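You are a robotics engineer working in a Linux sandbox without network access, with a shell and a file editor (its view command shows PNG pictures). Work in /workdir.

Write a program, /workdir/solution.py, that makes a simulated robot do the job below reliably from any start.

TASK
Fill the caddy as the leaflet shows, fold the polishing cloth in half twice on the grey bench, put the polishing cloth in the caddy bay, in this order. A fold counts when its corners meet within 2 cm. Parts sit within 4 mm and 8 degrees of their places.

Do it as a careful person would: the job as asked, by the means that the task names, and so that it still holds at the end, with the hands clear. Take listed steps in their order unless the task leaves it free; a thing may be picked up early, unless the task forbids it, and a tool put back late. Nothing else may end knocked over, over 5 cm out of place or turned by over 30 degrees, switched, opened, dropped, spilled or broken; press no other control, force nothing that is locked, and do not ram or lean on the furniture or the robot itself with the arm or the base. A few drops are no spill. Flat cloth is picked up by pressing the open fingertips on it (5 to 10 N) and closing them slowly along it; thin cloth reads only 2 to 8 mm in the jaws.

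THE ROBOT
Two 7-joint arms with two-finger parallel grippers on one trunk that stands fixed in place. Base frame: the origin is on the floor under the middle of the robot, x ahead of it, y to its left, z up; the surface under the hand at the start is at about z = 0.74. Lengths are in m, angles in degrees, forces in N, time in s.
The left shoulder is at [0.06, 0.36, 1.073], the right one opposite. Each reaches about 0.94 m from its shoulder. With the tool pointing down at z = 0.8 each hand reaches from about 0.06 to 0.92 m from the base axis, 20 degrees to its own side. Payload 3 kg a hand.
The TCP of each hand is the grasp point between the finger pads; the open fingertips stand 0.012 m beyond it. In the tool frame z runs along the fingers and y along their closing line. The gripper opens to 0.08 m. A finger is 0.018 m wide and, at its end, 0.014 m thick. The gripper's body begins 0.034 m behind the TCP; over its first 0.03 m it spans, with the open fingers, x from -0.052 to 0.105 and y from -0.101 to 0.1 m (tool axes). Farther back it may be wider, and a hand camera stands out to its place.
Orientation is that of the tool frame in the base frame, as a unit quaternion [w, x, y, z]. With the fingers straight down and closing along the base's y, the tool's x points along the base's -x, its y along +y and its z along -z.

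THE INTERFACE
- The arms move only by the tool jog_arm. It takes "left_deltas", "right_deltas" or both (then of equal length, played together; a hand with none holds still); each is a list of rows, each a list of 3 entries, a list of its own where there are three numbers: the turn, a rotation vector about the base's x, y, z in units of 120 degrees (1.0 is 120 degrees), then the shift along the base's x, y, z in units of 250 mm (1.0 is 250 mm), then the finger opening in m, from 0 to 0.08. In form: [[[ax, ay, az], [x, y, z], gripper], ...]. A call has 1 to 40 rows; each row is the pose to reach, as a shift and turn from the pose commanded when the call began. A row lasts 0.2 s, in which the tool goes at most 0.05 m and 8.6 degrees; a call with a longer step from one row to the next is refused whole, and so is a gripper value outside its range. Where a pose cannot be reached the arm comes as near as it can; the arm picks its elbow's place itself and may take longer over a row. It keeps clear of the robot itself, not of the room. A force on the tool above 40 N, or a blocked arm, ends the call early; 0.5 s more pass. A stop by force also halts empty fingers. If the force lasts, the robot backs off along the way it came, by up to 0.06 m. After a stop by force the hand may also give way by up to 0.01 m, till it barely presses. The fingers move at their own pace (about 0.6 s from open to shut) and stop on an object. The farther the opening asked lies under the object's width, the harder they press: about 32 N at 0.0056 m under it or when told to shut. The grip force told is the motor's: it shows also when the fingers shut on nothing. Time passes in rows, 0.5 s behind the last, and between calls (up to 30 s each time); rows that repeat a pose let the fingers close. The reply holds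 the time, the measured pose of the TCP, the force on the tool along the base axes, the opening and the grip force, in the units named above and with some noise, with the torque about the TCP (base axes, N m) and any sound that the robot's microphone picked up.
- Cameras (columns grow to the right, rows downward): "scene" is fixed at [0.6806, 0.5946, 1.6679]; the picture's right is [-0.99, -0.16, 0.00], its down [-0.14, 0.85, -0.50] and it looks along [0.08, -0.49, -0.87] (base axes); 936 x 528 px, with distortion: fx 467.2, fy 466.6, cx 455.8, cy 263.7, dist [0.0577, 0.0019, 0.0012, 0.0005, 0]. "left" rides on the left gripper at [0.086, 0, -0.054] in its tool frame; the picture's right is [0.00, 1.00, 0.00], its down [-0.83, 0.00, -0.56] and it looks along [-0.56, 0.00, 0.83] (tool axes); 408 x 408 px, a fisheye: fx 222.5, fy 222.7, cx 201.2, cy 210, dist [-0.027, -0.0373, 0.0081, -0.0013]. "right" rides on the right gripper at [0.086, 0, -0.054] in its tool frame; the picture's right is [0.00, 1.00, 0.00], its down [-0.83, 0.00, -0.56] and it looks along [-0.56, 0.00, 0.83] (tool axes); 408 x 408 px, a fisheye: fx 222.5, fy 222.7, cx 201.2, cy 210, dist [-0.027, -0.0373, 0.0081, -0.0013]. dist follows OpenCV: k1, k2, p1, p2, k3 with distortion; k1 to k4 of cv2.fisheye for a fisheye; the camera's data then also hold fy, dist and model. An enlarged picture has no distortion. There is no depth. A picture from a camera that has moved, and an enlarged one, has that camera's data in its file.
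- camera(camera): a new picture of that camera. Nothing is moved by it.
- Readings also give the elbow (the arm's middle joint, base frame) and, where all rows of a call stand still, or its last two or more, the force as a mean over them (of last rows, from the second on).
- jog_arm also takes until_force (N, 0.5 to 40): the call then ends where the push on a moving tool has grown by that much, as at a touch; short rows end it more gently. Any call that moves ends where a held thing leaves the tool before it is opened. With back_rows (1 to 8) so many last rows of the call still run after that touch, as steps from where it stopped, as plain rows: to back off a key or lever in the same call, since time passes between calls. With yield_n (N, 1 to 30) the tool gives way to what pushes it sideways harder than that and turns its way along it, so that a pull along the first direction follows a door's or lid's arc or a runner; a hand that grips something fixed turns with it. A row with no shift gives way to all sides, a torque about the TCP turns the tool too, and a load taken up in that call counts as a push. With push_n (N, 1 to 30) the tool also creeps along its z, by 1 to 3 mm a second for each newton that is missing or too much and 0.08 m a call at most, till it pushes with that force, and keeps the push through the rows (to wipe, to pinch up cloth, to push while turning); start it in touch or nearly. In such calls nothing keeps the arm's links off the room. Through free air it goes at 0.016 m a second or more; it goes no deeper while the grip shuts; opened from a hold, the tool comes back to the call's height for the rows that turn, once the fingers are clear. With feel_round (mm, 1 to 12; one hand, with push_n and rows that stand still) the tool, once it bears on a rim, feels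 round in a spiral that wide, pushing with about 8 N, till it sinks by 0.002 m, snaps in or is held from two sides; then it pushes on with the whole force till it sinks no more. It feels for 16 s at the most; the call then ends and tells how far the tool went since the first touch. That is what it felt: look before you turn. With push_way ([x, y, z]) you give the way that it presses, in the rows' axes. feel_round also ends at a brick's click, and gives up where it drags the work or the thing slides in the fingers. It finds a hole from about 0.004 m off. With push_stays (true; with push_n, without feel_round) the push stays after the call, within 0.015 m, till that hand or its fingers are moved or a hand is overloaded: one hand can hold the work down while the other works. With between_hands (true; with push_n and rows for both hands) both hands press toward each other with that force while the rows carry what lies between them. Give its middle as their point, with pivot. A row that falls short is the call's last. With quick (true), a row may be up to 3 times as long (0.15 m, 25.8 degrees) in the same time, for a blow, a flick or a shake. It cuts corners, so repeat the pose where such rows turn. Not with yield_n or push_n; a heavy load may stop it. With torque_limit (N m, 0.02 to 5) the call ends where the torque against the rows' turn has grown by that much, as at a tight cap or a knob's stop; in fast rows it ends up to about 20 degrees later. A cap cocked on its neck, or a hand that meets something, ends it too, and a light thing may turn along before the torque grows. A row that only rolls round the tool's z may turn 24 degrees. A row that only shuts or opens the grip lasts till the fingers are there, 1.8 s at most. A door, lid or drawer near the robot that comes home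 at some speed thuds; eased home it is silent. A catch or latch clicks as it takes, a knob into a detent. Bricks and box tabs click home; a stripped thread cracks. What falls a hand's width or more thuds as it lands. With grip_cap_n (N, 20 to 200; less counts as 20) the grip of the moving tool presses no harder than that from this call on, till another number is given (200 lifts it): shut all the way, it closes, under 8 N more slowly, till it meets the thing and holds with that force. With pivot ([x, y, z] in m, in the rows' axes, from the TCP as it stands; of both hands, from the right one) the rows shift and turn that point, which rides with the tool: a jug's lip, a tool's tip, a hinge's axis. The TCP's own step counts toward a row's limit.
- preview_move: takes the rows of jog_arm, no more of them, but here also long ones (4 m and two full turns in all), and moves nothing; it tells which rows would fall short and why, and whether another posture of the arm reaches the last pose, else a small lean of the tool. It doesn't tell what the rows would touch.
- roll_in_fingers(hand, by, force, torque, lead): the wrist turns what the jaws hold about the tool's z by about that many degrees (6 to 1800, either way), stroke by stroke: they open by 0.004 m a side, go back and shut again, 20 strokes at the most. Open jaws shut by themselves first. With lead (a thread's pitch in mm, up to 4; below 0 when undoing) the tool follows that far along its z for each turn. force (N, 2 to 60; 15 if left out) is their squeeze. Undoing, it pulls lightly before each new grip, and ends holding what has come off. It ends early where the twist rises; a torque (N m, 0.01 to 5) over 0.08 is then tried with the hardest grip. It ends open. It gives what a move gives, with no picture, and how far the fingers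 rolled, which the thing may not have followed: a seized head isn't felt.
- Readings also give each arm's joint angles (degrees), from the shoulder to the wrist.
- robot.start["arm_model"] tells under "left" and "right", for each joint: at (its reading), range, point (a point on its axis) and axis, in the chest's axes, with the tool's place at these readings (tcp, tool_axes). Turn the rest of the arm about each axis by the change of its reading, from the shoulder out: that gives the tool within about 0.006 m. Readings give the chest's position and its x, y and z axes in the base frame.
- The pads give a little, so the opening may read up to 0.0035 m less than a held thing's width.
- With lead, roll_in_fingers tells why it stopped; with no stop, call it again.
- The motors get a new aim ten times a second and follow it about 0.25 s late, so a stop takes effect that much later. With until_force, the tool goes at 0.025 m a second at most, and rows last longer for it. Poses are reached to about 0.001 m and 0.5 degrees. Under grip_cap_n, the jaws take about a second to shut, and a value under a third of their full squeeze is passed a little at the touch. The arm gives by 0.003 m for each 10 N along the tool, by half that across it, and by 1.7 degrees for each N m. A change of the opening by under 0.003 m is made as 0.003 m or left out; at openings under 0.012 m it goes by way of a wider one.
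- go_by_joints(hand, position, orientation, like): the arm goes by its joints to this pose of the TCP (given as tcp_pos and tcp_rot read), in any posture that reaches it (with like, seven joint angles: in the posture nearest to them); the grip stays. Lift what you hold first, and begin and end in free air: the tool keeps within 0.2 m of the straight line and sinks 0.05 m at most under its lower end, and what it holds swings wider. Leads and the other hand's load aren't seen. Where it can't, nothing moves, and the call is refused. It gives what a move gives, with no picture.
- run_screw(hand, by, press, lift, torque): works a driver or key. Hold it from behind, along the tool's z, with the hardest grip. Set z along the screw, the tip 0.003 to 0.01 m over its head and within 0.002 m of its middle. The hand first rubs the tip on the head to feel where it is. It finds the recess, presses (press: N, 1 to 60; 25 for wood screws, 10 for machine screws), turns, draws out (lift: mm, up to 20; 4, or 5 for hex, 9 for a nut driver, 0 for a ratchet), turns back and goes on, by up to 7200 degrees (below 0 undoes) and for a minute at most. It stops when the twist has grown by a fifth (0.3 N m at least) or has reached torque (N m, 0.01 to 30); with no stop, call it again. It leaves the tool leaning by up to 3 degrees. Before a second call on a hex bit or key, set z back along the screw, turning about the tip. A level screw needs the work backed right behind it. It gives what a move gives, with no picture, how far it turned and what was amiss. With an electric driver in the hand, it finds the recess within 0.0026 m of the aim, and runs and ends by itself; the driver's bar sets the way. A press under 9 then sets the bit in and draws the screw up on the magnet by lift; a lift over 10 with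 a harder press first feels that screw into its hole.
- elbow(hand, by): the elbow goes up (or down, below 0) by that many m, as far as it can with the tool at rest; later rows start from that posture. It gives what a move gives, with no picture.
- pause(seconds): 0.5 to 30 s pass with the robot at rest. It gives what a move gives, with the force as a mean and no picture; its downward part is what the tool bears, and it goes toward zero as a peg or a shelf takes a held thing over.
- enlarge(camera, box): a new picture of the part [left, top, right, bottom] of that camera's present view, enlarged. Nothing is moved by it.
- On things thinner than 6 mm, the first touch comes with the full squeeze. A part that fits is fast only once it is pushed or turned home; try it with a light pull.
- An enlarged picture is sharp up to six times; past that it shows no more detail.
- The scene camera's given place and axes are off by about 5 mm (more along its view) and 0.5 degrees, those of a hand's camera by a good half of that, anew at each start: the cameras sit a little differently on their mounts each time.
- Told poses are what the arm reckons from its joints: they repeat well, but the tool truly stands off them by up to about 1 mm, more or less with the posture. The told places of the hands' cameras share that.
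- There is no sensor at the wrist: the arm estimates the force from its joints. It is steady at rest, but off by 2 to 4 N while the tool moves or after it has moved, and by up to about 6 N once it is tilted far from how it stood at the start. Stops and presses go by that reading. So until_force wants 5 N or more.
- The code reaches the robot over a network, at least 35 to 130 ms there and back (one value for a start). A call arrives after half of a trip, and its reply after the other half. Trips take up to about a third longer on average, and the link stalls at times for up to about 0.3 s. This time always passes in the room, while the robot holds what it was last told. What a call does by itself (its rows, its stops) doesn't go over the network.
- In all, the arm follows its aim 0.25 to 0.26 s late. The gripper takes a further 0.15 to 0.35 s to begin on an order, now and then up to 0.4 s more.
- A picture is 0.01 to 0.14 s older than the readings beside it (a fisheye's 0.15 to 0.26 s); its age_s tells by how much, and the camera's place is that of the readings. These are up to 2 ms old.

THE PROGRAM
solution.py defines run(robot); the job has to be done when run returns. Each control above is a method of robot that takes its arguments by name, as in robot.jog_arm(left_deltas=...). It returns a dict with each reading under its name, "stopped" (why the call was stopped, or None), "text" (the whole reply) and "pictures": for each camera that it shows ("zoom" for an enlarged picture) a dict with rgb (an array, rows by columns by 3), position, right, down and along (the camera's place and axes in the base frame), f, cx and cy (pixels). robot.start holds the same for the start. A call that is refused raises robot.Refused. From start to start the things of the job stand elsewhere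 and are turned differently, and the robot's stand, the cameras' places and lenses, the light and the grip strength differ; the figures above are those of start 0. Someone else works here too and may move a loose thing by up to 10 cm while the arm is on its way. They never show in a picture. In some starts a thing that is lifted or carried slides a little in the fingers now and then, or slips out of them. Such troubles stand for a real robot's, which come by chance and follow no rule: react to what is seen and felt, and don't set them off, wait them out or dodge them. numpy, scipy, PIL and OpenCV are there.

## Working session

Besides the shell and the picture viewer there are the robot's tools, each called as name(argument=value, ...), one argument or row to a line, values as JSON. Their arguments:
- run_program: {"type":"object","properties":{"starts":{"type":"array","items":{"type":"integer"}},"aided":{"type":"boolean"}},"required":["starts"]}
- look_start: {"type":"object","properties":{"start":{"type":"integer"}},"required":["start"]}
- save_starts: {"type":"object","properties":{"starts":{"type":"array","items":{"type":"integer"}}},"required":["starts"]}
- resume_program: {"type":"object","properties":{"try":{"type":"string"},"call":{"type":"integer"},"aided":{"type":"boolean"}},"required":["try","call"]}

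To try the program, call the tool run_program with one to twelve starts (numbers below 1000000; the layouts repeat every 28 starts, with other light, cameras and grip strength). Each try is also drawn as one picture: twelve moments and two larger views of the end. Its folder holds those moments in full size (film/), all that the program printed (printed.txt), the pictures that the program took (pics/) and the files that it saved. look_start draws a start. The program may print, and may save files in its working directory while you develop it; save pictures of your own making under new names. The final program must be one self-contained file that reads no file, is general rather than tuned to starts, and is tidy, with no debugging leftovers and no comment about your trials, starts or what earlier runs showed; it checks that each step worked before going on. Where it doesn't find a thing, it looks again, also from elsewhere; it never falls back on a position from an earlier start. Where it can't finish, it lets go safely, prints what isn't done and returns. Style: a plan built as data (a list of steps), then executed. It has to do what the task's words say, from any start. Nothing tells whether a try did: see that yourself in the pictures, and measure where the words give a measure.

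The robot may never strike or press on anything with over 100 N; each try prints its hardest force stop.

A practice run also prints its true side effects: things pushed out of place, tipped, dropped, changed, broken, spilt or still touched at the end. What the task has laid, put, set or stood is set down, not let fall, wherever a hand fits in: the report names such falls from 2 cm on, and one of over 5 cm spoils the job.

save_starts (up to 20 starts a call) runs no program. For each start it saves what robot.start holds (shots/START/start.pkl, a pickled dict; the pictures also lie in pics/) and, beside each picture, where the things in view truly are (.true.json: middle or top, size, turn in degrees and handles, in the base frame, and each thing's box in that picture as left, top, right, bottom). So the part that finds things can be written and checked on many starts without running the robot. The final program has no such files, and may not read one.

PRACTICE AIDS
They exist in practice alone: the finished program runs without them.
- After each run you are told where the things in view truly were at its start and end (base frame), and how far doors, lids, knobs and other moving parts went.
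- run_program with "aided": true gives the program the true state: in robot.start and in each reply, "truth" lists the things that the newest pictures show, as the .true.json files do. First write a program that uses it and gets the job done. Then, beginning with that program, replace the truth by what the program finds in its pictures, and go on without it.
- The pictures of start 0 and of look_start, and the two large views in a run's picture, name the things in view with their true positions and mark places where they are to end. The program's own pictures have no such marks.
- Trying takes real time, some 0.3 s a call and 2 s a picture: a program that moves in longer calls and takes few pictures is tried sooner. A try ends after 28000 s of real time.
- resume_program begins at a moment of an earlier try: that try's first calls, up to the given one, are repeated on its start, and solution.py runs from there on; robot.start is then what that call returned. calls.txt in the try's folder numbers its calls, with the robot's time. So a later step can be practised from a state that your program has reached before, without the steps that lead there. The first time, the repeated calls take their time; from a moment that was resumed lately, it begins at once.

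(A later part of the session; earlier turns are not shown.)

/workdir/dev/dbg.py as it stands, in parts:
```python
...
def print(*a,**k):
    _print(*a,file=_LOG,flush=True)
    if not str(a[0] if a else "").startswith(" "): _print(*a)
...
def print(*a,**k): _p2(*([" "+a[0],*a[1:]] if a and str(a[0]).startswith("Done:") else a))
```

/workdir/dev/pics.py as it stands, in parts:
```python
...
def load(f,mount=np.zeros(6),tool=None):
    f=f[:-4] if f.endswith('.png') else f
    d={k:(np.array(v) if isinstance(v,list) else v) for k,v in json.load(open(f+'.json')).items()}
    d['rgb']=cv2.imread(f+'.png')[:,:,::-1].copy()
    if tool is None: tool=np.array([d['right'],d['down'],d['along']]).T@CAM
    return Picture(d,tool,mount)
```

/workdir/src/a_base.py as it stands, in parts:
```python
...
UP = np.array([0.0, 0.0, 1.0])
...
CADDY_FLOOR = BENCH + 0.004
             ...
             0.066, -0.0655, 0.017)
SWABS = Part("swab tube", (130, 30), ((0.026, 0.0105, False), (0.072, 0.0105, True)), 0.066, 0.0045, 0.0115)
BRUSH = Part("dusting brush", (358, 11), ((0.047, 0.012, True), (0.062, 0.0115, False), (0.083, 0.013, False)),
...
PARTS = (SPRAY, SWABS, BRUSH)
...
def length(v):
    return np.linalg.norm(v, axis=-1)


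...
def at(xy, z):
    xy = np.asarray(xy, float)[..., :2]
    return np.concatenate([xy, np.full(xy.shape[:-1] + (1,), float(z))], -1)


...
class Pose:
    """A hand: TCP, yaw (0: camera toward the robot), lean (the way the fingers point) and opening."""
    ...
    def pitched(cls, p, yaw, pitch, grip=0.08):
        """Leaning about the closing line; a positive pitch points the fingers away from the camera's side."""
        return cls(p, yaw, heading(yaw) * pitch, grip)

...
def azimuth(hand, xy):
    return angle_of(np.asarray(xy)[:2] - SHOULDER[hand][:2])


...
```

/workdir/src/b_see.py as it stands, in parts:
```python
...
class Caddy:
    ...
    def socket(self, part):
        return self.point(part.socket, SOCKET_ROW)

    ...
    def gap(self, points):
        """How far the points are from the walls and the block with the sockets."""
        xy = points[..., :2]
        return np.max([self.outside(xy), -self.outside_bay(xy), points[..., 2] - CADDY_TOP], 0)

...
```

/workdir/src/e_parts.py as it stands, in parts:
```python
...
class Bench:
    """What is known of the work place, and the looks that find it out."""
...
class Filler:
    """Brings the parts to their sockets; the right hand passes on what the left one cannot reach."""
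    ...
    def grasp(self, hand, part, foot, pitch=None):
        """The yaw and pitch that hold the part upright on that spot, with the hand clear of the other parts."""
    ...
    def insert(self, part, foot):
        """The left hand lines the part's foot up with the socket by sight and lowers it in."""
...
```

```bash
cd /workdir; cat dev/mk.sh dev/dbg.py dev/t5.py dev/t9.py dev/t10.py dev/sum.sh dev/ed.py; ls runs | tail -20; ls runs/058*219*
```

```text
#!/bin/bash
cd /workdir; cat src/[a-z]_*.py "$@" > solution.py; python3 -c "import ast;ast.parse(open('/workdir/solution.py').read())"

# ======== debugging overlay
import time as _time, pickle as _pickle, traceback as _tb
_LOG=open("log.txt","w"); _print=print
def print(*a,**k):
    _print(*a,file=_LOG,flush=True)
    if not str(a[0] if a else "").startswith(" "): _print(*a)
class Spy:
    def __init__(s, robot): s._r=robot; s.start=robot.start; s.Refused=robot.Refused; s.truth={t["name"]:t for t in robot.start.get("truth") or []}; s.n=0; s.base=0; s.t0=_time.time(); s.quiet=False
    def __getattr__(s, name):
        f=getattr(s._r,name)
        def call(**k):
            try: r=f(**k); s.n+=1
            except s.Refused as e: print("  REFUSED",name,str(e)[:200]); raise
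            new={t["name"]:t for t in r.get("truth") or []}; s.fresh=new or getattr(s,"fresh",{}); s.truth.update(new)
            if name=="jog_arm":
                hs=[h for h in HANDS if h+"_deltas" in k]; o={a:b for a,b in k.items() if "deltas" not in a}
                print(f"  #{s.n+s.base} t={r['t']} real={_time.time()-s.t0:.0f} n={len(k[hs[0]+'_deltas'])}",o or ""," | ".join(f"{h[0]} {r[h+'_tcp_pos']} F{r[h+'_force']} w{r[h+'_grip_width']} ey{r[h+'_elbow'][1]:.2f}" for h in hs),(r["stopped"] or "")[:110],*[l[:160] for l in r["text"].split("\n") if not l.startswith(("t:","left_","right_","chest","stopped","left joints","right joints"))])
            elif name=="go_by_joints": h=k["hand"]; print(f"  #{s.n+s.base} joints {h}",np.round(k["like"]).tolist(),"->",r[h+"_joint angles"],r[h+"_tcp_pos"],r["stopped"] or "")
            else: print(f"  #{s.n+s.base} {name}",k if name!="preview_move" else r["text"][:200])
            return r
        return call
def _show(x):
    if isinstance(x,np.ndarray): return str(x.round(4).tolist()) if x.size<20 else f"<{x.shape}>"
    if isinstance(x,(Sighting,Caddy)): return str({k:_show(v) for k,v in vars(x).items()})
    if isinstance(x,Part): return x.name
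    if isinstance(x,(tuple,list)): return "("+", ".join(map(_show,x))+")"
    if isinstance(x,float): return f"{x:.4f}"
    return repr(x) if isinstance(x,(int,str,bool,np.bool_,type(None))) else type(x).__name__
def _log(name):
    f=globals()[name]
    def g(*a,**k):
        r=f(*a,**k); extra=""
        part=next((x for x in a if isinstance(x,Part)),None); T=SPY.truth
        if name=="find_part" and r is None: return r
        if name in("find_part","find_foot") and part.name in T: t=T[part.name]; extra=f"TRUE {t['centre']} tilt {t['tilt']} z {t['foot_top_z']}"
        if name=="find_caddy" and "care caddy" in T: extra=f"TRUE {T['care caddy']['centre']} {T['care caddy']['yaw']}"
        print("   >",name,part.name if part else "",_show(a[2]) if name in("find_foot","find_socket") else "","->",_show(r),extra); return r
    globals()[name]=g
for _n in ("find_front","fit_mount","find_caddy","find_socket","find_part","find_foot","socket_miss"): _log(_n)
def spy(robot):
    global SPY
    SPY=Spy(robot); return SPY
import os as _os
_CL=[0]
def _truth():
    t=SPY.truth.get("polishing cloth")
    if not t: return None,""
    oc=np.array(t["own_corners"]); d=length(oc[:,None]-oc[None]); pair=lambda a,b,c,e: round(1000*max(d[a,b],d[c,e]))
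    return oc,f"TRUE {(oc*1000).round().astype(int).tolist()} top {t['top_z']} sides {(1000*length(oc-np.roll(oc,-1,0))).round().astype(int).tolist()} diag {round(1000*d[0,2])},{round(1000*d[1,3])} fold1 {min(pair(0,1,2,3),pair(0,3,1,2))} worst {round(1000*d.max())}"
def _draw(c,truth,half=0.22):
    v=c.view; im=np.ascontiguousarray(np.clip(v.rgb*1.2,0,255)[...,::-1].astype(np.uint8)); im[~v.seen]//=2
    P=lambda xy: tuple(int(round(a)) for a in v.index(np.asarray(xy)[:2])[::-1])
    for p in c.outline[::4]: im[P(p)[::-1]]=(0,255,0)
    for k in c.corners():
        for e in k.edges: cv2.line(im,P(k.tip),P(k.tip+e*0.02),(255,255,0),1)
        cv2.putText(im,f"{k.flaw:.1f}",P(k.tip-(k.edges.sum(0))*0.014),0,0.5,(0,255,255),1)
    for t in (truth if truth is not None else []): cv2.circle(im,P(t),4,(255,0,255),1)
    cx,cy=P(c.centre); n=int(half/v.cell)
    return np.pad(im,((n,n),(n,n),(0,0)))[cy:cy+2*n,cx:cx+2*n]
_fc=find_cloth
def find_cloth(picture,*a,**k):
    c=_fc(picture,*a,**k); oc,txt=_truth()
    if c is None: print("   > cloth None",txt); return c
    cv2.imwrite(f"c{SPY.n+SPY.base:03d}.png",_draw(c,oc))
    print(f"   > cloth c{SPY.n+SPY.base:03d} whole {c.whole} area {c.area:.4f} tips {(c.tips()*1000).round().astype(int).tolist()} sides {(c.sides()*1000).round().astype(int).tolist()} flaw {[round(float(k.flaw),1) for k in c.quad()]} skew {c.skew*1000:.0f}\n        ",txt)
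    return c
def _trace(cls,*names):
    for name in names:
        def wrapd(f,name=name):
            def g(*a,**k):
                print(f" == {name} at call {SPY.n+SPY.base} real {_time.time()-SPY.t0:.0f}",*[x.name for x in a if isinstance(x,Part)]); save_state()
                return f(*a,**k)
            return g
        setattr(cls,name,wrapd(getattr(cls,name)))
STATE={}
def _keep(cls):
    init=cls.__init__
    def g(self,*a): init(self,*a); STATE[cls.__name__]=self
    cls.__init__=g
for _c in (Rig,Bench,Filler,Handler,Spreader,Folder): _keep(_c)
def save_state():
    b,r,f=STATE["Bench"],STATE["Rig"],STATE["Folder"]
    d=dict(front=b.front,mount=dict(r.mount),caddy=b.caddy and (b.caddy.centre,b.caddy.yaw),aim={h:vars(p) for h,p in r.aim.items()},t=r.reading["t"],
           last_seen=STATE["Handler"].last_seen,way=f.way,size=f.size,heap=b.heap,standing={p.name:v for p,v in b.standing.items()},seated=[p.name for p in b.seated])
    STATE.setdefault("all",{})[SPY.n+SPY.base]=d; _pickle.dump(STATE["all"],open("state.pkl","wb"))
def restore(d,call):
    b,r=STATE["Bench"],STATE["Rig"]; SPY.base=call
    b.front=d["front"]; r.mount=d["mount"]; b.caddy=d["caddy"] and Caddy(*d["caddy"]); r.aim={h:Pose(**v) for h,v in d["aim"].items()}; b.heap=d["heap"]
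    b.standing={p:d["standing"][p.name] for p in PARTS if p.name in d["standing"]}; b.seated={p for p in PARTS if p.name in d.get("seated",[q.name for q in PARTS])}
    STATE["Handler"].last_seen=d["last_seen"]; STATE["Folder"].way=d["way"]; STATE["Folder"].size=d["size"]
def resume(robot,*points):
    """points: (run, call, first step); the one whose pose fits is taken"""
    rig=Rig(spy(robot)); plan=make_plan(rig); opts=[]
    for name,call,step in points:
        S=_pickle.load(open(f"/workdir/runs/{name}/state.pkl","rb")); d=S[min(S,key=lambda c:abs(c-call))]
        opts.append((sum(length(d["aim"][h]["p"]-rig.aim[h].p) for h in HANDS),call,step,d,name))
    miss,call,step,d,name=min(opts,key=lambda o:o[0]); here=rig.aim; restore(d,call)
    import json
    SPY.start=dict(SPY.start,pictures={h:dict({k:(np.array(v) if isinstance(v,list) else v) for k,v in json.load(open(f"/workdir/runs/{name}/pics/000_{h}.json")).items()},rgb=np.zeros((408,408,3))) for h in HANDS})
    if miss>0.005: print("POSE DIFFERS",miss); rig.aim={h:p.but(grip=max(0.002,rig.width(h))) for h,p in here.items()}
    return rig,plan,step
_trace(Spreader,"spread","peel","draw_in","relay","square_up","fetch","take_next_corner","lay_out")
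_trace(Folder,"fold_once","fold_again","crease","stow","smooth","settle"); _trace(Handler,"scoop","put_down"); _trace(Filler,"seat","draw_caddy","insert","take_lying","move_clear","roll_out")
_p2=print
def print(*a,**k): _p2(*([" "+a[0],*a[1:]] if a and str(a[0]).startswith("Done:") else a))
_run=run
def run(robot):
    _run(spy(robot)); robot.camera(camera="scene"); print(_truth()[1][-40:],"calls",SPY.n)
import random as _rnd
class Dropper:
    """opens the fingers at a random moment of a carry, as a slip would"""
    def __init__(s,r,seed): s._r=r; s.start=r.start; s.Refused=r.Refused; s.left=0; s.fuse=None; s.R=_rnd.Random(seed); s.last=r.start
    def __getattr__(s,n): return getattr(s._r,n)
    def jog_arm(s,**k):
        hs=[h for h in HANDS if h+"_deltas" in k]; h=hs[0]; rows=k[h+"_deltas"]
        holding=len(hs)==1 and rows[0][2]==0 and s.last[h+"_grip_width"]>0.012 and len(k)==1
        if not holding or s.left<=0:
            if not holding and s.last[h+"_grip_width"]>0.04 or rows[0][2]>0: s.fuse=None
            s.last=s._r.jog_arm(**k); return s.last
        if s.fuse is None: s.fuse=s.R.randrange(0,22) if h=="left" else s.R.randrange(0,50)
        if s.fuse>=len(rows):
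            s.fuse-=len(rows); s.last=s._r.jog_arm(**k); return s.last
        i=s.fuse; s.fuse=None; s.left-=1
        new=[list(r) for r in rows[:i]]+[[r[0],r[1],0.05] for r in (rows[i:]+rows[-1:]*3)[:4]]
        s._r.jog_arm(**{h+"_deltas":new[:40]})
        s.last=dict(s._r.jog_arm(**{h+"_deltas":[[[0,0,0],[0,0,0],0]]})); s.last["stopped"]="DROPPED the held thing left the tool"; return s.last
_p3=print
def print(*a,**k): _p3(*([" "+a[0],*a[1:]] if a and "DROPPED" in str(a[0]) else a))
def run(robot):
    seed=int(robot.start["pictures"]["left"]["f"]*1000)
    D=Dropper(spy(robot),seed); rig=Rig(D); plan=make_plan(rig); execute(plan[:1],robot.Refused)
    for step in plan[1:4]:
        D.left=3; left=execute([step],robot.Refused)
        if left: print("FAILED",step.task)
    rig.park(*HANDS); robot.camera(camera="scene"); print("calls",SPY.n)
object.__setattr__(SWABS,"grip_height",0.05)
def run(robot):
    rig=Rig(spy(robot)); plan=make_plan(rig); execute(plan[:4],robot.Refused); print("calls",SPY.n)
#!/bin/bash
# sum.sh runprefix : fold errors by stage
for r in /workdir/runs/$1_*; do python3 - $r <<'P'
import re,sys
L=open(sys.argv[1]+'/log.txt').read().split('\n'); out=[]; last=''
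for i,l in enumerate(L):
    m=re.search(r'^ +TRUE .*fold1 (\d+) worst (\d+)',l)
    if m and 'whole True' in L[i-1]: last=m[2] if int(m[2])<60 else m[1]
    m=re.match(r' == (\w+) at call (\d+)',l)
    if m and m[1] in('fold_again','crease','stow','smooth'): out.append(f"{last} {m[1][:6]}@{m[2]}")
    elif m and m[1] not in('seat','insert','take_next_corner','scoop','settle','lay_out'): out.append(f"{m[1][:6]}@{m[2]}")
    elif l.startswith('Trouble'): out.append('!!'+l.split('): ',1)[1][:44].replace('stopped in row','row'))
print(sys.argv[1].split('_')[-1],' '.join(out),last)
P
done
def sub(f,a,b,n=1):
    s=open('/workdir/src/'+f).read(); assert s.count(a)>=1,(f,a); open('/workdir/src/'+f,'w').write(s.replace(a,b) if n==0 else s.replace(a,b,n))
def between(f,a,b,new):
    s=open('/workdir/src/'+f).read(); i=s.index(a); j=s.index(b,i) if b else len(s); open('/workdir/src/'+f,'w').write(s[:i]+new+s[j:])
056_start221
056_start222
056_start223
057_start225
057_start227
057_start228
057_start230
057_start231
057_start233
057_start237
057_start239
057_start243
057_start246
057_start247
057_start250
058_start119
058_start122
058_start219
058_start220
058_start221
calls.txt
film
film.png
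log.txt
pics
printed.txt
solution.py
state.pkl
```

```bash
cd /workdir; for r in runs/058_*; do echo "== $r"; cat $r/printed.txt | cut -c1-200; grep -c "" $r/log.txt; grep "leant\|blocked" $r/log.txt | cut -c1-250; done; awk '/== seat at .* swab/,/== seat at .* dusting/' runs/058_start219/log.txt | cut -c1-230
```

```text
== runs/058_start119
calls 155
204
== runs/058_start122
calls 165
221
== runs/058_start219
Trouble (stand the pocket spray in its socket): stopped in row 3 (right hand): the held thing left the tool; the commanded pose is now the measured one
calls 166
224
== runs/058_start220
Trouble (stand the pocket spray in its socket): stopped in row 3 (left hand): the held thing left the tool; the commanded pose is now the measured one
calls 184
249
== runs/058_start221
calls 145
192
 == seat at call 88 real 199 swab tube
  #89 t=146.3 real=202 n=10  r [0.7366, -0.1957, 0.9442] F[-0.2, 0.0, 0.3] w0.0798 ey-0.33 
  #90 camera {'camera': 'right'}
   > find_part swab tube  -> {'foot': '[0.7771, -0.2103, 0.74]', 'axis': '[0.0, 0.0, 1.0]', 'sunk': '0.0000'} TRUE [0.775, -0.208, 0.776] tilt 0 z [0.74, 0.812]
   > find_part dusting brush  -> {'foot': '[0.6026, -0.2496, 0.74]', 'axis': '[0.0, 0.0, 1.0]', 'sunk': '0.0000'} TRUE [0.602, -0.247, 0.781] tilt 0 z [0.74, 0.823]
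  #91 t=149.6 real=206 n=9  r [0.7778, -0.2104, 0.8647] F[0.2, 0.7, -0.4] w0.0566 ey-0.35 
  #92 camera {'camera': 'right'}
   > find_part swab tube  -> {'foot': '[0.7774, -0.21, 0.74]', 'axis': '[0.0, 0.0, 1.0]', 'sunk': '0.0000'} TRUE [0.775, -0.208, 0.776] tilt 0 z [0.74, 0.812]
  #93 t=150.9 real=209 n=1  r [0.778, -0.2102, 0.8323] F[0.4, 1.1, 1.3] w0.0566 ey-0.35 
  #94 t=153.4 real=211 n=9 {'until_force': 8} r [0.7779, -0.2102, 0.7901] F[0.2, 0.4, 0.9] w0.0566 ey-0.34 
  #95 t=154.8 real=214 n=1 {'grip_cap_n': 40} r [0.778, -0.2104, 0.79] F[0.2, 0.6, 1.1] w0.0194 ey-0.34 
  #96 t=156.2 real=216 n=3  r [0.7773, -0.2108, 0.9051] F[-0.6, 1.0, 0.3] w0.0194 ey-0.35 
  #97 t=159.5 real=223 n=13  r [0.5619, -0.0001, 0.8144] F[-0.6, 1.1, 0.8] w0.0194 ey-0.28 
  #98 t=161.6 real=225 n=9 {'until_force': 6} r [0.5627, -0.0002, 0.7898] F[-0.3, 0.4, 0.0] w0.0194 ey-0.28 stopped in row 8 (right hand): the force on the tool changed by as much as was asked; the commanded pose now l
  #99 t=162.8 real=228 n=1  r [0.5627, -0.0002, 0.7898] F[-0.3, 0.2, -0.5] w0.0433 ey-0.28 
  #100 t=164.1 real=229 n=3  r [0.5622, -0.0009, 0.8745] F[1.9, 0.5, 0.4] w0.0433 ey-0.29 
  #101 t=166.8 real=232 n=10  r [0.5195, -0.3301, 1.0] F[1.0, 1.5, 0.2] w0.0802 ey-0.34 
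  #102 t=168.7 real=234 n=6  l [0.6517, 0.2476, 0.9383] F[-0.2, 0.8, -0.1] w0.0536 ey0.34 
  #103 t=171.1 real=236 n=9  l [0.544, 0.0382, 0.9441] F[-1.4, 0.4, 0.4] w0.0536 ey0.31 
  #104 camera {'camera': 'left'}
   > find_part swab tube  -> {'foot': '[0.5607, -0.0014, 0.74]', 'axis': '[0.0, 0.0, 1.0]', 'sunk': '0.0000'} TRUE [0.561, -0.001, 0.776] tilt 0 z [0.74, 0.812]
   > find_part dusting brush  -> {'foot': '[0.6021, -0.2495, 0.74]', 'axis': '[0.0, 0.0, 1.0]', 'sunk': '0.0000'} TRUE [0.602, -0.247, 0.781] tilt 0 z [0.74, 0.823]
 == insert at call 104 real 238 swab tube
  #105 t=173.8 real=241 n=5  l [0.5858, 0.2178, 1.0014] F[-0.8, -1.1, 0.8] w0.0536 ey0.34 
  #106 t=176.1 real=243 n=8  l [0.6278, 0.3964, 1.0588] F[-0.4, -1.0, 0.0] w0.0536 ey0.37 
  #107 camera {'camera': 'left'}
   > find_caddy   -> {'centre': '[0.6873, 0.3964]', 'yaw': '-90.5000'} TRUE [0.688, 0.395, 0.752] -90.0
  #108 t=181.3 real=250 n=15  l [0.5599, -0.0018, 0.8641] F[-0.3, -0.5, 1.4] w0.0566 ey0.27 
  #109 camera {'camera': 'left'}
   > find_part swab tube  -> {'foot': '[0.5608, -0.0015, 0.74]', 'axis': '[0.0, 0.0, 1.0]', 'sunk': '0.0000'} TRUE [0.561, -0.001, 0.776] tilt 0 z [0.74, 0.812]
  #110 t=182.8 real=254 n=1  l [0.5601, -0.0017, 0.8326] F[-1.0, -0.2, -0.1] w0.0566 ey0.26 
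  #111 t=185.2 real=256 n=9 {'until_force': 8} l [0.5603, -0.0016, 0.7896] F[0.2, -0.3, 2.2] w0.0566 ey0.25 
  #112 t=186.4 real=258 n=1 {'grip_cap_n': 40} l [0.5603, -0.0016, 0.7897] F[0.2, -0.4, 2.5] w0.0194 ey0.25 
  #113 t=187.7 real=260 n=3  l [0.56, -0.0012, 0.9038] F[-0.2, -0.7, 0.6] w0.0194 ey0.27 
  #114 t=191.5 real=267 n=16  l [0.7839, 0.3912, 0.8526] F[-0.3, -0.6, 0.2] w0.0194 ey0.40 
  #115 enlarge {'camera': 'left', 'box': [136, 150, 258, 273]}
   > find_socket swab tube [0.7852, 0.391] -> [0.7876, 0.389] 
   > find_foot swab tube [0.7842, 0.391, 0.8029] -> [0.7876, 0.3893, 0.8029] TRUE [0.784, 0.392, 0.84] tilt 0 z [0.804, 0.876]
  #116 t=193.2 real=271 n=4  l [0.7841, 0.391, 0.8321] F[-1.3, -0.2, 0.4] w0.0194 ey0.40 
  #117 t=194.4 real=272 n=3  l [0.784, 0.391, 0.8322] F[-1.2, -0.2, 0.4] w0.0194 ey0.40 
  #118 t=196.4 real=276 n=10 {'until_force': 6} l [0.7845, 0.3909, 0.8122] F[-0.9, -0.9, -0.1] w0.0194 ey0.40 stopped in row 7 (left hand): the force on the tool changed by as much as was asked; the commanded pose now li
  #119 t=197.8 real=278 n=4  l [0.7839, 0.3908, 0.8523] F[0.5, -0.2, -0.7] w0.0194 ey0.40 
  #120 enlarge {'camera': 'left', 'box': [139, 154, 260, 275]}
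   > find_socket swab tube [0.7876, 0.389] -> [0.7879, 0.3899] 
   > find_foot swab tube [0.7877, 0.389, 0.8026] -> [0.7873, 0.3896, 0.8026] TRUE [0.784, 0.392, 0.839] tilt 0 z [0.803, 0.875]
  #121 t=199.7 real=282 n=4  l [0.7847, 0.3916, 0.8319] F[-2.2, -1.5, -0.1] w0.0194 ey0.40 
  #122 t=200.9 real=284 n=3  l [0.7846, 0.3916, 0.832] F[-2.2, -1.4, -0.1] w0.0194 ey0.40 
  #123 t=202.1 real=286 n=3  l [0.7839, 0.3907, 0.8309] F[-0.9, 0.7, 1.1] w0.0194 ey0.40 
  #124 t=204.8 real=291 n=10 {'until_force': 6} l [0.7847, 0.3906, 0.7933] F[-1.2, -0.4, 2.0] w0.0194 ey0.40 stopped in row 10 (left hand): the force on the tool changed by as much as was asked; the commanded pose now l
  #125 t=206.4 real=292 n=1  l [0.7847, 0.3906, 0.7933] F[-1.4, -0.4, 0.9] w0.0433 ey0.40 
  #126 t=207.7 real=294 n=3  l [0.7845, 0.3907, 0.8748] F[-0.5, -0.2, 0.2] w0.0433 ey0.40 
  #127 t=210.4 real=296 n=10  l [0.629, 0.3963, 1.0587] F[-1.9, -0.2, 0.0] w0.0433 ey0.37 
  #128 camera {'camera': 'left'}
   > find_caddy   -> {'centre': '[0.6869, 0.396]', 'yaw': '-90.0000'} TRUE [0.688, 0.395, 0.752] -90.0
  #129 t=214.0 real=302 n=8  l [0.7601, 0.3902, 0.9329] F[-1.3, 0.1, 0.4] w0.0433 ey0.39 
  #130 camera {'camera': 'left'}
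   > socket_miss swab tube  -> 0.0004 
 Done: stand the swab tube in its socket
 == seat at call 130 real 303 dusting brush
```

```bash
cd /workdir; ls start0 start0/pics out | head -60; ls shots | head -50; cat shots/0/pics/000_scene.true.json 2>/dev/null | head -c 3000
```

```text
out:
a.png
b.png
s.png
sheet0.png
sheet16.png
sheet24.png
sheet32.png
sheet8.png

start0:
pics

start0/pics:
000_left.json
000_left.png
000_right.json
000_right.png
000_scene.json
000_scene.png
0
1
10
11
12
13
14
15
16
17
18
19
2
20
21
22
23
24
25
26
27
28
29
3
30
31
32
33
34
35
36
37
38
39
4
5
6
7
8
9
{"time_s": 0.0, "things": [{"name": "care caddy", "centre": [0.741, 0.37, 0.752], "size": [0.2, 0.256, 0.024], "yaw": -88.0, "tilt": 0, "foot_top_z": [0.74, 0.764], "box": [370, 339, 518, 465]}, {"name": "pocket spray", "centre": [0.738, -0.225, 0.789], "size": [0.032, 0.032, 0.098], "yaw": -90.0, "tilt": 0, "foot_top_z": [0.74, 0.838], "box": [484, 143, 497, 176]}, {"name": "swab tube", "centre": [0.83, -0.212, 0.776], "size": [0.021, 0.021, 0.072], "yaw": -110.0, "tilt": 0, "foot_top_z": [0.74, 0.812], "box": [449, 148, 458, 174]}, {"name": "dusting brush", "centre": [0.634, -0.246, 0.781], "size": [0.027, 0.027, 0.083], "yaw": -89.0, "tilt": 0, "foot_top_z": [0.74, 0.823], "box": [526, 146, 540, 174]}, {"name": "polishing cloth", "centre": [0.741, 0.036, 0.755], "corners": [[0.699, -0.083, 0.741], [0.739, -0.094, 0.741], [0.845, 0.063, 0.741], [0.703, 0.122, 0.753]], "top_z": 0.792, "own_corners": [[0.773, 0.102, 0.746], [0.71, 0.059, 0.741], [0.699, -0.083, 0.741], [0.845, 0.063, 0.741]], "lies_open": 0.25, "box": [427, 210, 497, 289]}, {"name": "grey bench", "top": [0.938, 0.125, 0.74], "size": [1.29, 0.8], "yaw": -90.0}, {"name": "caddy bay", "top": [0.713, 0.369, 0.744], "size": [0.192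, 0.192], "yaw": -88.0}]}
```

View /workdir/start0/pics/000_scene.png

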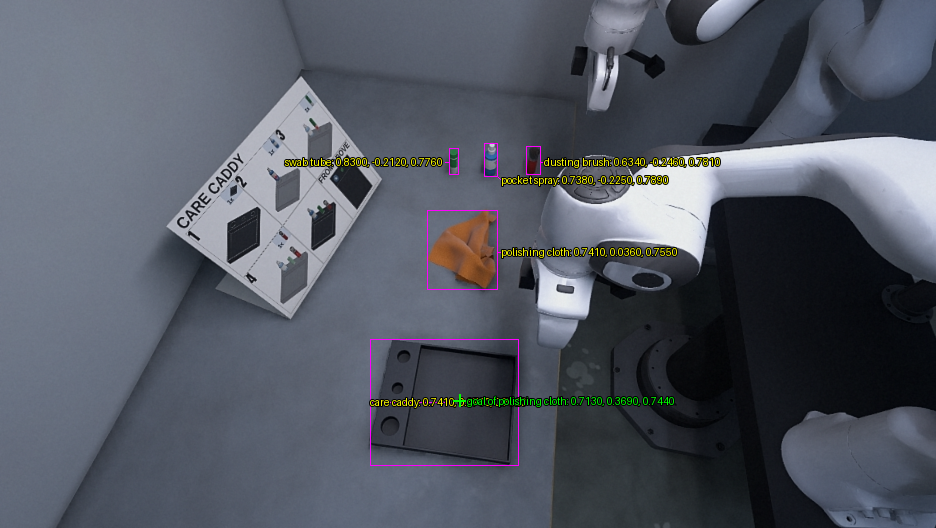

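```bash
cd /workdir; grep -n -i "leaflet" dev/*.py | head; ls pics | head; ls runs | head -20
```

```text
dev/tab.py:10:    print(s,'bench',b,T['grey bench']['yaw'],'caddy',T['care caddy']['centre'][:2],T['care caddy']['yaw'],'spr',r('pocket spray'),'sw',r('swab tube'),'br',r('dusting brush'),'cl',r('polishing cloth'),c['lies_open'],(np.array(c['own_corners'])[:,:2]-b).round(2).tolist() if abs(c['lies_open']-.25)>.005 else '', r('care caddy leaflet'), set(T)-{'grey bench','care caddy','pocket spray','swab tube','dusting brush','polishing cloth','caddy bay','care caddy leaflet'} or '')
002_start1
004_start18
005_start18
006_start17
007_start17
008_start17
009_start17
010_start17
011_start17
012_start17
013_start17
014_start17
015_start17
016_start17
017_start17
018_start17
019_start17
020_start17
021_start17
022_start17
```

```bash
cd /workdir; python3 - <<'P'
import cv2,numpy as np,json
ims=[]
for s in [0,1,2,3,4,5,6,7,8,9,10,11,12,13,14,15]:
    im=cv2.imread(f'shots/{s}/pics/000_scene.png')
    g=im.min(-1); m=(g>np.percentile(g,85)).astype(np.uint8)
    m[:,500:]=0
    m=cv2.morphologyEx(m,cv2.MORPH_CLOSE,np.ones((15,15)))
    n,l,st,c=cv2.connectedComponentsWithStats(m)
    i=1+np.argmax(st[1:,4]); x,y=c[i].astype(int)
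    p=np.pad(im,((150,150),(150,150),(0,0)))[y+20:y+280,x+20:x+280]
    ims.append(cv2.resize(p,(390,390)))
cv2.imwrite('out/a.png',np.vstack([np.hstack(ims[i*4:i*4+4]) for i in range(4)]))
P
```

```text
(no output)
```

View /workdir/out/a.png

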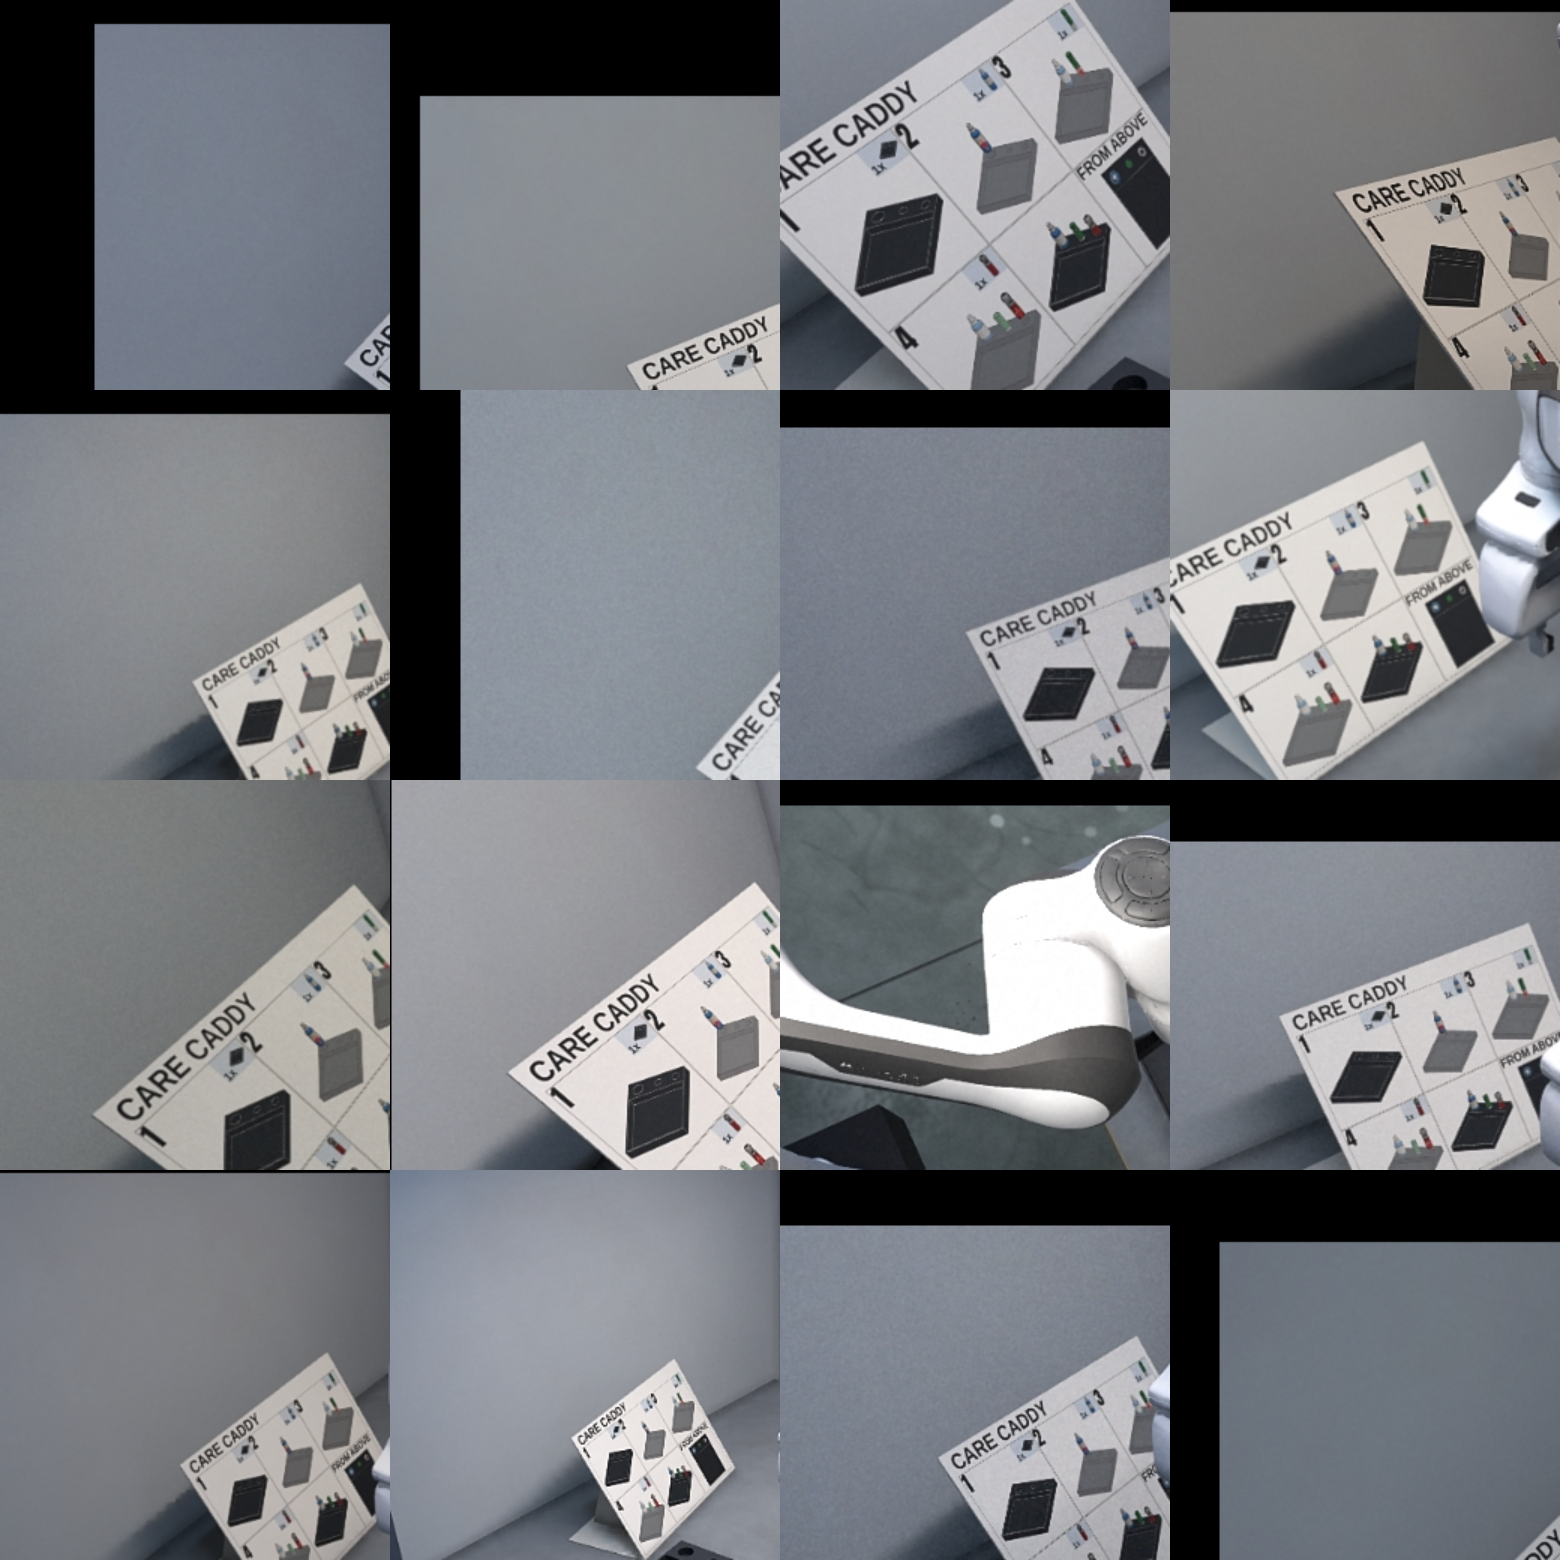

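```bash
cd /workdir; dev/mk.sh; cat > /tmp/g1.py <<'P'
import sys,json,numpy as np
sys.path.insert(0,'/workdir'); from solution import *
for gh in (0.05,0.055):
  object.__setattr__(SWABS,"grip_height",gh); print(gh)
  for s in range(28):
    T={t['name']:t for t in json.load(open(f'/workdir/shots/{s}/pics/000_scene.true.json'))['things']}
    c=T['care caddy']; b=Bench(None); f=Filler(None,b)
    cad=Caddy(np.array(c['centre'][:2]),c['yaw'])
    bay=T.get('caddy bay')
    if bay and length(cad.bay-bay['top'][:2])>0.01: cad=Caddy(cad.centre,cad.yaw+180)
    b.caddy=cad; out=[]
    for part in PARTS:
        foot=at(cad.socket(part),CADDY_FLOOR)
        try:
            yaw,p=f.grasp('left',part,foot); pose=Pose.pitched(foot+UP*part.grip_height,yaw,p)
            tops=[((at(cad.socket(o),CADDY_FLOOR+o.height)-pose.p)@pose.axes*1000).round().astype(int).tolist() for o in b.seated]
            out.append(f"{part.name[:5]} turn {yaw-azimuth('left',foot):.0f} p{p} gap {1000*b.gap(pose.underside,part):.0f} {tops if part==SWABS else ''}")
        except Setback as e: out.append('none')
        b.seated.add(part)
    print(s,round(cad.yaw),*out,sep=' | ')
P
cd /tmp; python3 g1.py | head -29
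```

```text
0.05
0 | -88 | pocke turn 0 p0 gap 12  | swab  turn -50 p0 gap 8 [[55, 44, -48]] | dusti turn -30 p0 gap 12 
1 | 18 | pocke turn 0 p0 gap 12  | swab  turn -20 p0 gap 9 [[54, -44, -48]] | dusti turn -20 p10 gap 10 
2 | 178 | pocke turn 0 p0 gap 12  | swab  turn 0 p0 gap 4 [[-69, 11, -48]] | dusti turn 0 p0 gap 12 
3 | 168 | pocke turn 0 p0 gap 12  | swab  turn 10 p0 gap 4 [[-69, -11, -48]] | dusti turn 0 p0 gap 12 
4 | 89 | pocke turn 0 p0 gap 12  | swab  turn -50 p0 gap 7 [[-51, -48, -48]] | dusti turn 20 p0 gap 12 
5 | -90 | pocke turn 0 p0 gap 12  | swab  turn -40 p0 gap 6 [[49, 50, -48]] | dusti turn -20 p0 gap 12 
6 | 2 | pocke turn 0 p0 gap 12  | swab  turn 40 p0 gap 6 [[51, 48, -48]] | dusti turn 0 p0 gap 12 
7 | -89 | pocke turn 0 p0 gap 12  | swab  turn -50 p0 gap 7 [[53, 46, -48]] | dusti turn -30 p0 gap 12 
8 | -90 | pocke turn 0 p0 gap 12  | swab  turn -50 p0 gap 7 [[52, 47, -48]] | dusti turn -30 p0 gap 12 
9 | -90 | pocke turn 0 p0 gap 12  | swab  turn -50 p0 gap 8 [[55, 44, -48]] | dusti turn -30 p0 gap 12 
10 | -91 | pocke turn 0 p0 gap 12  | swab  turn -40 p0 gap 5 [[49, 50, -48]] | dusti turn -20 p0 gap 12 
11 | -90 | pocke turn 0 p0 gap 12  | swab  turn -50 p0 gap 7 [[52, 47, -48]] | dusti turn -30 p0 gap 12 
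12 | -89 | pocke turn 0 p0 gap 12  | swab  turn -50 p0 gap 7 [[52, 47, -48]] | dusti turn -30 p0 gap 12 
13 | -174 | pocke turn 0 p1 gap 12  | swab  turn 10 p0 gap 4 [[-69, 9, -48]] | dusti turn 0 p0 gap 12 
14 | 87 | pocke turn 0 p0 gap 12  | swab  turn 30 p0 gap 6 [[51, -48, -48]] | dusti turn 10 p0 gap 12 
15 | -9 | pocke turn 0 p0 gap 12  | swab  turn 30 p11 gap 3 [[45, 43, -58]] | none
16 | -90 | pocke turn 0 p0 gap 12  | swab  turn -50 p0 gap 8 [[55, 43, -48]] | dusti turn -30 p0 gap 12 
17 | -89 | pocke turn 0 p0 gap 12  | swab  turn -50 p0 gap 8 [[55, 44, -48]] | dusti turn -30 p0 gap 12 
18 | -89 | pocke turn 0 p0 gap 12  | swab  turn -50 p0 gap 6 [[51, 48, -48]] | dusti turn -30 p0 gap 12 
19 | 163 | pocke turn 0 p0 gap 12  | swab  turn 30 p0 gap 6 [[-50, -49, -48]] | dusti turn 0 p0 gap 12 
20 | -90 | pocke turn 0 p0 gap 12  | swab  turn -50 p0 gap 7 [[52, 47, -48]] | dusti turn -30 p0 gap 12 
21 | -90 | pocke turn 0 p0 gap 12  | swab  turn -50 p0 gap 8 [[54, 45, -48]] | dusti turn -30 p0 gap 12 
22 | 5 | pocke turn 0 p0 gap 12  | swab  turn -30 p0 gap 5 [[57, -41, -48]] | dusti turn 0 p0 gap 12 
23 | -90 | pocke turn 0 p0 gap 12  | swab  turn -50 p0 gap 7 [[52, 47, -48]] | dusti turn -30 p0 gap 12 
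24 | -90 | pocke turn 0 p0 gap 12  | swab  turn -50 p0 gap 7 [[52, 47, -48]] | dusti turn -30 p0 gap 12 
25 | -90 | pocke turn 0 p0 gap 12  | swab  turn -50 p0 gap 9 [[54, 44, -48]] | dusti turn -30 p0 gap 12 
26 | -90 | pocke turn 0 p0 gap 12  | swab  turn -50 p0 gap 8 [[55, 43, -48]] | dusti turn -30 p0 gap 12 
27 | -90 | pocke turn 0 p0 gap 12  | swab  turn -50 p0 gap 8 [[55, 43, -48]] | dusti turn -30 p0 gap 12 
```

```bash
cd /workdir; python3 - <<'P'
import sys; sys.path.insert(0,'dev'); from ed import *
sub('a_base.py','(0.072, 0.0105, True)), 0.066,','(0.072, 0.0105, True)), 0.05,')
P
for s in 233 239; do echo "=== $s"; grep -n "Trouble\|find_part pocket\|==\|socket_miss\|find_caddy" runs/057_start$s/log.txt | cut -c1-210 | sed -n 1,45p; done
```

```text
=== 233
39: == seat at call 34 real 64 pocket spray
42:   > find_caddy   -> {'centre': '[0.6887, 0.3476]', 'yaw': '-90.5000'} TRUE [0.688, 0.345, 0.752] -90.0
45:   > find_part pocket spray  -> {'foot': '[0.6872, -0.2751, 0.74]', 'axis': '[0.0, 0.0, 1.0]', 'sunk': '0.0000'} TRUE [0.688, -0.275, 0.789] tilt 0 z [0.74, 0.838]
50:   > find_part pocket spray  -> {'foot': '[0.6889, -0.2742, 0.74]', 'axis': '[0.0, 0.0, 1.0]', 'sunk': '0.0000'} TRUE [0.688, -0.275, 0.789] tilt 0 z [0.74, 0.838]
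57: Trouble (stand the pocket spray in its socket): DROPPED the held thing left the tool
60: == seat at call 48 real 103 pocket spray
63:   > find_caddy   -> {'centre': '[0.6867, 0.3476]', 'yaw': '-90.5000'} TRUE [0.688, 0.345, 0.752] -90.0
66:   > socket_miss pocket spray  -> inf 
78:   > find_part pocket spray  -> {'foot': '[0.5649, -0.039, 0.74]', 'axis': '[0.0, 0.0, 1.0]', 'sunk': '0.0000'} TRUE [0.564, -0.04, 0.789] tilt 0 z [0.74, 0.838]
81: == insert at call 59 real 137 pocket spray
84:   > find_caddy   -> {'centre': '[0.6867, 0.3472]', 'yaw': '-90.5000'} TRUE [0.688, 0.345, 0.752] -90.0
88:   > find_part pocket spray  -> {'foot': '[0.5661, -0.0401, 0.74]', 'axis': '[0.0, 0.0, 1.0]', 'sunk': '0.0000'} TRUE [0.564, -0.04, 0.789] tilt 0 z [0.74, 0.838]
99: Trouble (stand the pocket spray in its socket): DROPPED the held thing left the tool
102: == seat at call 74 real 173 pocket spray
105:   > find_caddy   -> {'centre': '[0.6863, 0.3472]', 'yaw': '-90.5000'} TRUE [0.688, 0.345, 0.752] -90.0
108:   > socket_miss pocket spray  -> inf 
124:   > find_part pocket spray  -> {'foot': '[0.9158, 0.6649, 0.74]', 'axis': '[0.0, 0.0, 1.0]', 'sunk': '0.0000'} TRUE [0.933, 0.62, 0.756] tilt 90 z [0.738, 0.774]
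127:Trouble (stand the pocket spray in its socket): the left hand cannot hold the pocket spray there
129: == seat at call 90 real 207 pocket spray
132:   > find_caddy   -> {'centre': '[0.6867, 0.3476]', 'yaw': '-90.5000'} TRUE [0.688, 0.345, 0.752] -90.0
135:   > socket_miss pocket spray  -> inf 
145:   > find_part pocket spray  -> {'foot': '[0.9156, 0.6646, 0.74]', 'axis': '[0.0, 0.0, 1.0]', 'sunk': '0.0000'} TRUE [0.933, 0.62, 0.756] tilt 90 z [0.738, 0.774]
148:Trouble (stand the pocket spray in its socket): the left hand cannot hold the pocket spray there
150: == seat at call 102 real 236 pocket spray
153:   > find_caddy   -> {'centre': '[0.6867, 0.3476]', 'yaw': '-90.5000'} TRUE [0.688, 0.345, 0.752] -90.0
156:   > socket_miss pocket spray  -> inf 
166:   > find_part pocket spray  -> {'foot': '[0.8976, 0.648, 0.756]', 'axis': '[0.7431, 0.6691, 0.0]', 'sunk': '0.0000'} TRUE [0.933, 0.62, 0.756] tilt 90 z [0.738, 0.774]
=== 239
39: == seat at call 34 real 65 pocket spray
43:   > find_caddy   -> {'centre': '[0.8537, 0.252]', 'yaw': '-9.5000'} TRUE [0.854, 0.251, 0.752] -9.0
46:   > find_part pocket spray  -> {'foot': '[0.7371, -0.226, 0.74]', 'axis': '[0.0, 0.0, 1.0]', 'sunk': '0.0000'} TRUE [0.738, -0.225, 0.789] tilt 0 z [0.74, 0.838]
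52:   > find_part pocket spray  -> {'foot': '[0.7384, -0.2259, 0.74]', 'axis': '[0.0, 0.0, 1.0]', 'sunk': '0.0000'} TRUE [0.738, -0.225, 0.789] tilt 0 z [0.74, 0.838]
59: Trouble (stand the pocket spray in its socket): DROPPED the held thing left the tool
62: == seat at call 50 real 103 pocket spray
65:   > find_caddy   -> {'centre': '[0.8529, 0.252]', 'yaw': '-9.5000'} TRUE [0.854, 0.251, 0.752] -9.0
69:   > socket_miss pocket spray  -> inf 
75:   > find_part pocket spray  -> {'foot': '[0.6261, -0.0258, 0.74]', 'axis': '[0.0, 0.0, 1.0]', 'sunk': '0.0000'} TRUE [0.625, -0.025, 0.789] tilt 0 z [0.74, 0.838]
78: == insert at call 59 real 128 pocket spray
81:   > find_caddy   -> {'centre': '[0.8533, 0.252]', 'yaw': '-9.5000'} TRUE [0.854, 0.251, 0.752] -9.0
85:   > find_part pocket spray  -> {'foot': '[0.6266, -0.0258, 0.74]', 'axis': '[0.0, 0.0, 1.0]', 'sunk': '0.0000'} TRUE [0.625, -0.025, 0.789] tilt 0 z [0.74, 0.838]
90:Trouble (stand the pocket spray in its socket): stopped in row 3 (left hand): the held thing left the tool; the commanded pose is now the measured one
92: == seat at call 69 real 156 pocket spray
95:   > find_caddy   -> {'centre': '[0.8529, 0.252]', 'yaw': '-9.5000'} TRUE [0.854, 0.251, 0.752] -9.0
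98:   > socket_miss pocket spray  -> inf 
102:   > find_part pocket spray  -> {'foot': '[0.6305, -0.0192, 0.74]', 'axis': '[0.0, 0.0, 1.0]', 'sunk': '0.0000'} TRUE [0.63, -0.018, 0.789] tilt 0 z [0.74, 0.838]
105: == insert at call 76 real 175 pocket spray
109:   > find_caddy   -> {'centre': '[0.8529, 0.2516]', 'yaw': '-9.5000'} TRUE [0.854, 0.251, 0.752] -9.0
112:   > find_part pocket spray  -> {'foot': '[0.6317, -0.0181, 0.74]', 'axis': '[0.0, 0.0, 1.0]', 'sunk': '0.0000'} TRUE [0.63, -0.018, 0.789] tilt 0 z [0.74, 0.838]
119: Trouble (stand the pocket spray in its socket): DROPPED the held thing left the tool
122: == seat at call 89 real 209 pocket spray
125:   > find_caddy   -> {'centre': '[0.8529, 0.252]', 'yaw': '-9.5000'} TRUE [0.854, 0.251, 0.752] -9.0
129:   > socket_miss pocket spray  -> inf 
144:   > find_part pocket spray  -> {'foot': '[0.8794, 0.6608, 0.74]', 'axis': '[0.0, 0.0, 1.0]', 'sunk': '0.0000'} TRUE [0.901, 0.634, 0.756] tilt 90 z [0.734, 0.778]
149:   > find_part pocket spray  -> {'foot': '[0.8489, 0.6451, 0.756]', 'axis': '[0.9781, -0.2079, 0.0]', 'sunk': '0.0000'} TRUE [0.901, 0.634, 0.756] tilt 90 z [0.734, 0.778]
150:Trouble (stand the pocket spray in its socket): the pocket spray is no longer where it was
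152: == seat at call 107 real 253 pocket spray
155:   > find_caddy   -> {'centre': '[0.8529, 0.2516]', 'yaw': '-9.5000'} TRUE [0.854, 0.251, 0.752] -9.0
159:   > socket_miss pocket spray  -> inf 
162:   > find_part pocket spray  -> {'foot': '[0.8486, 0.6455, 0.756]', 'axis': '[0.9781, -0.2079, 0.0]', 'sunk': '0.0000'} TRUE [0.901, 0.634, 0.756] tilt 90 z [0.734, 0.778]
```

```bash
cd /workdir; dev/mk.sh dev/dbg.py dev/t5.py
```

```text
(no output)
```

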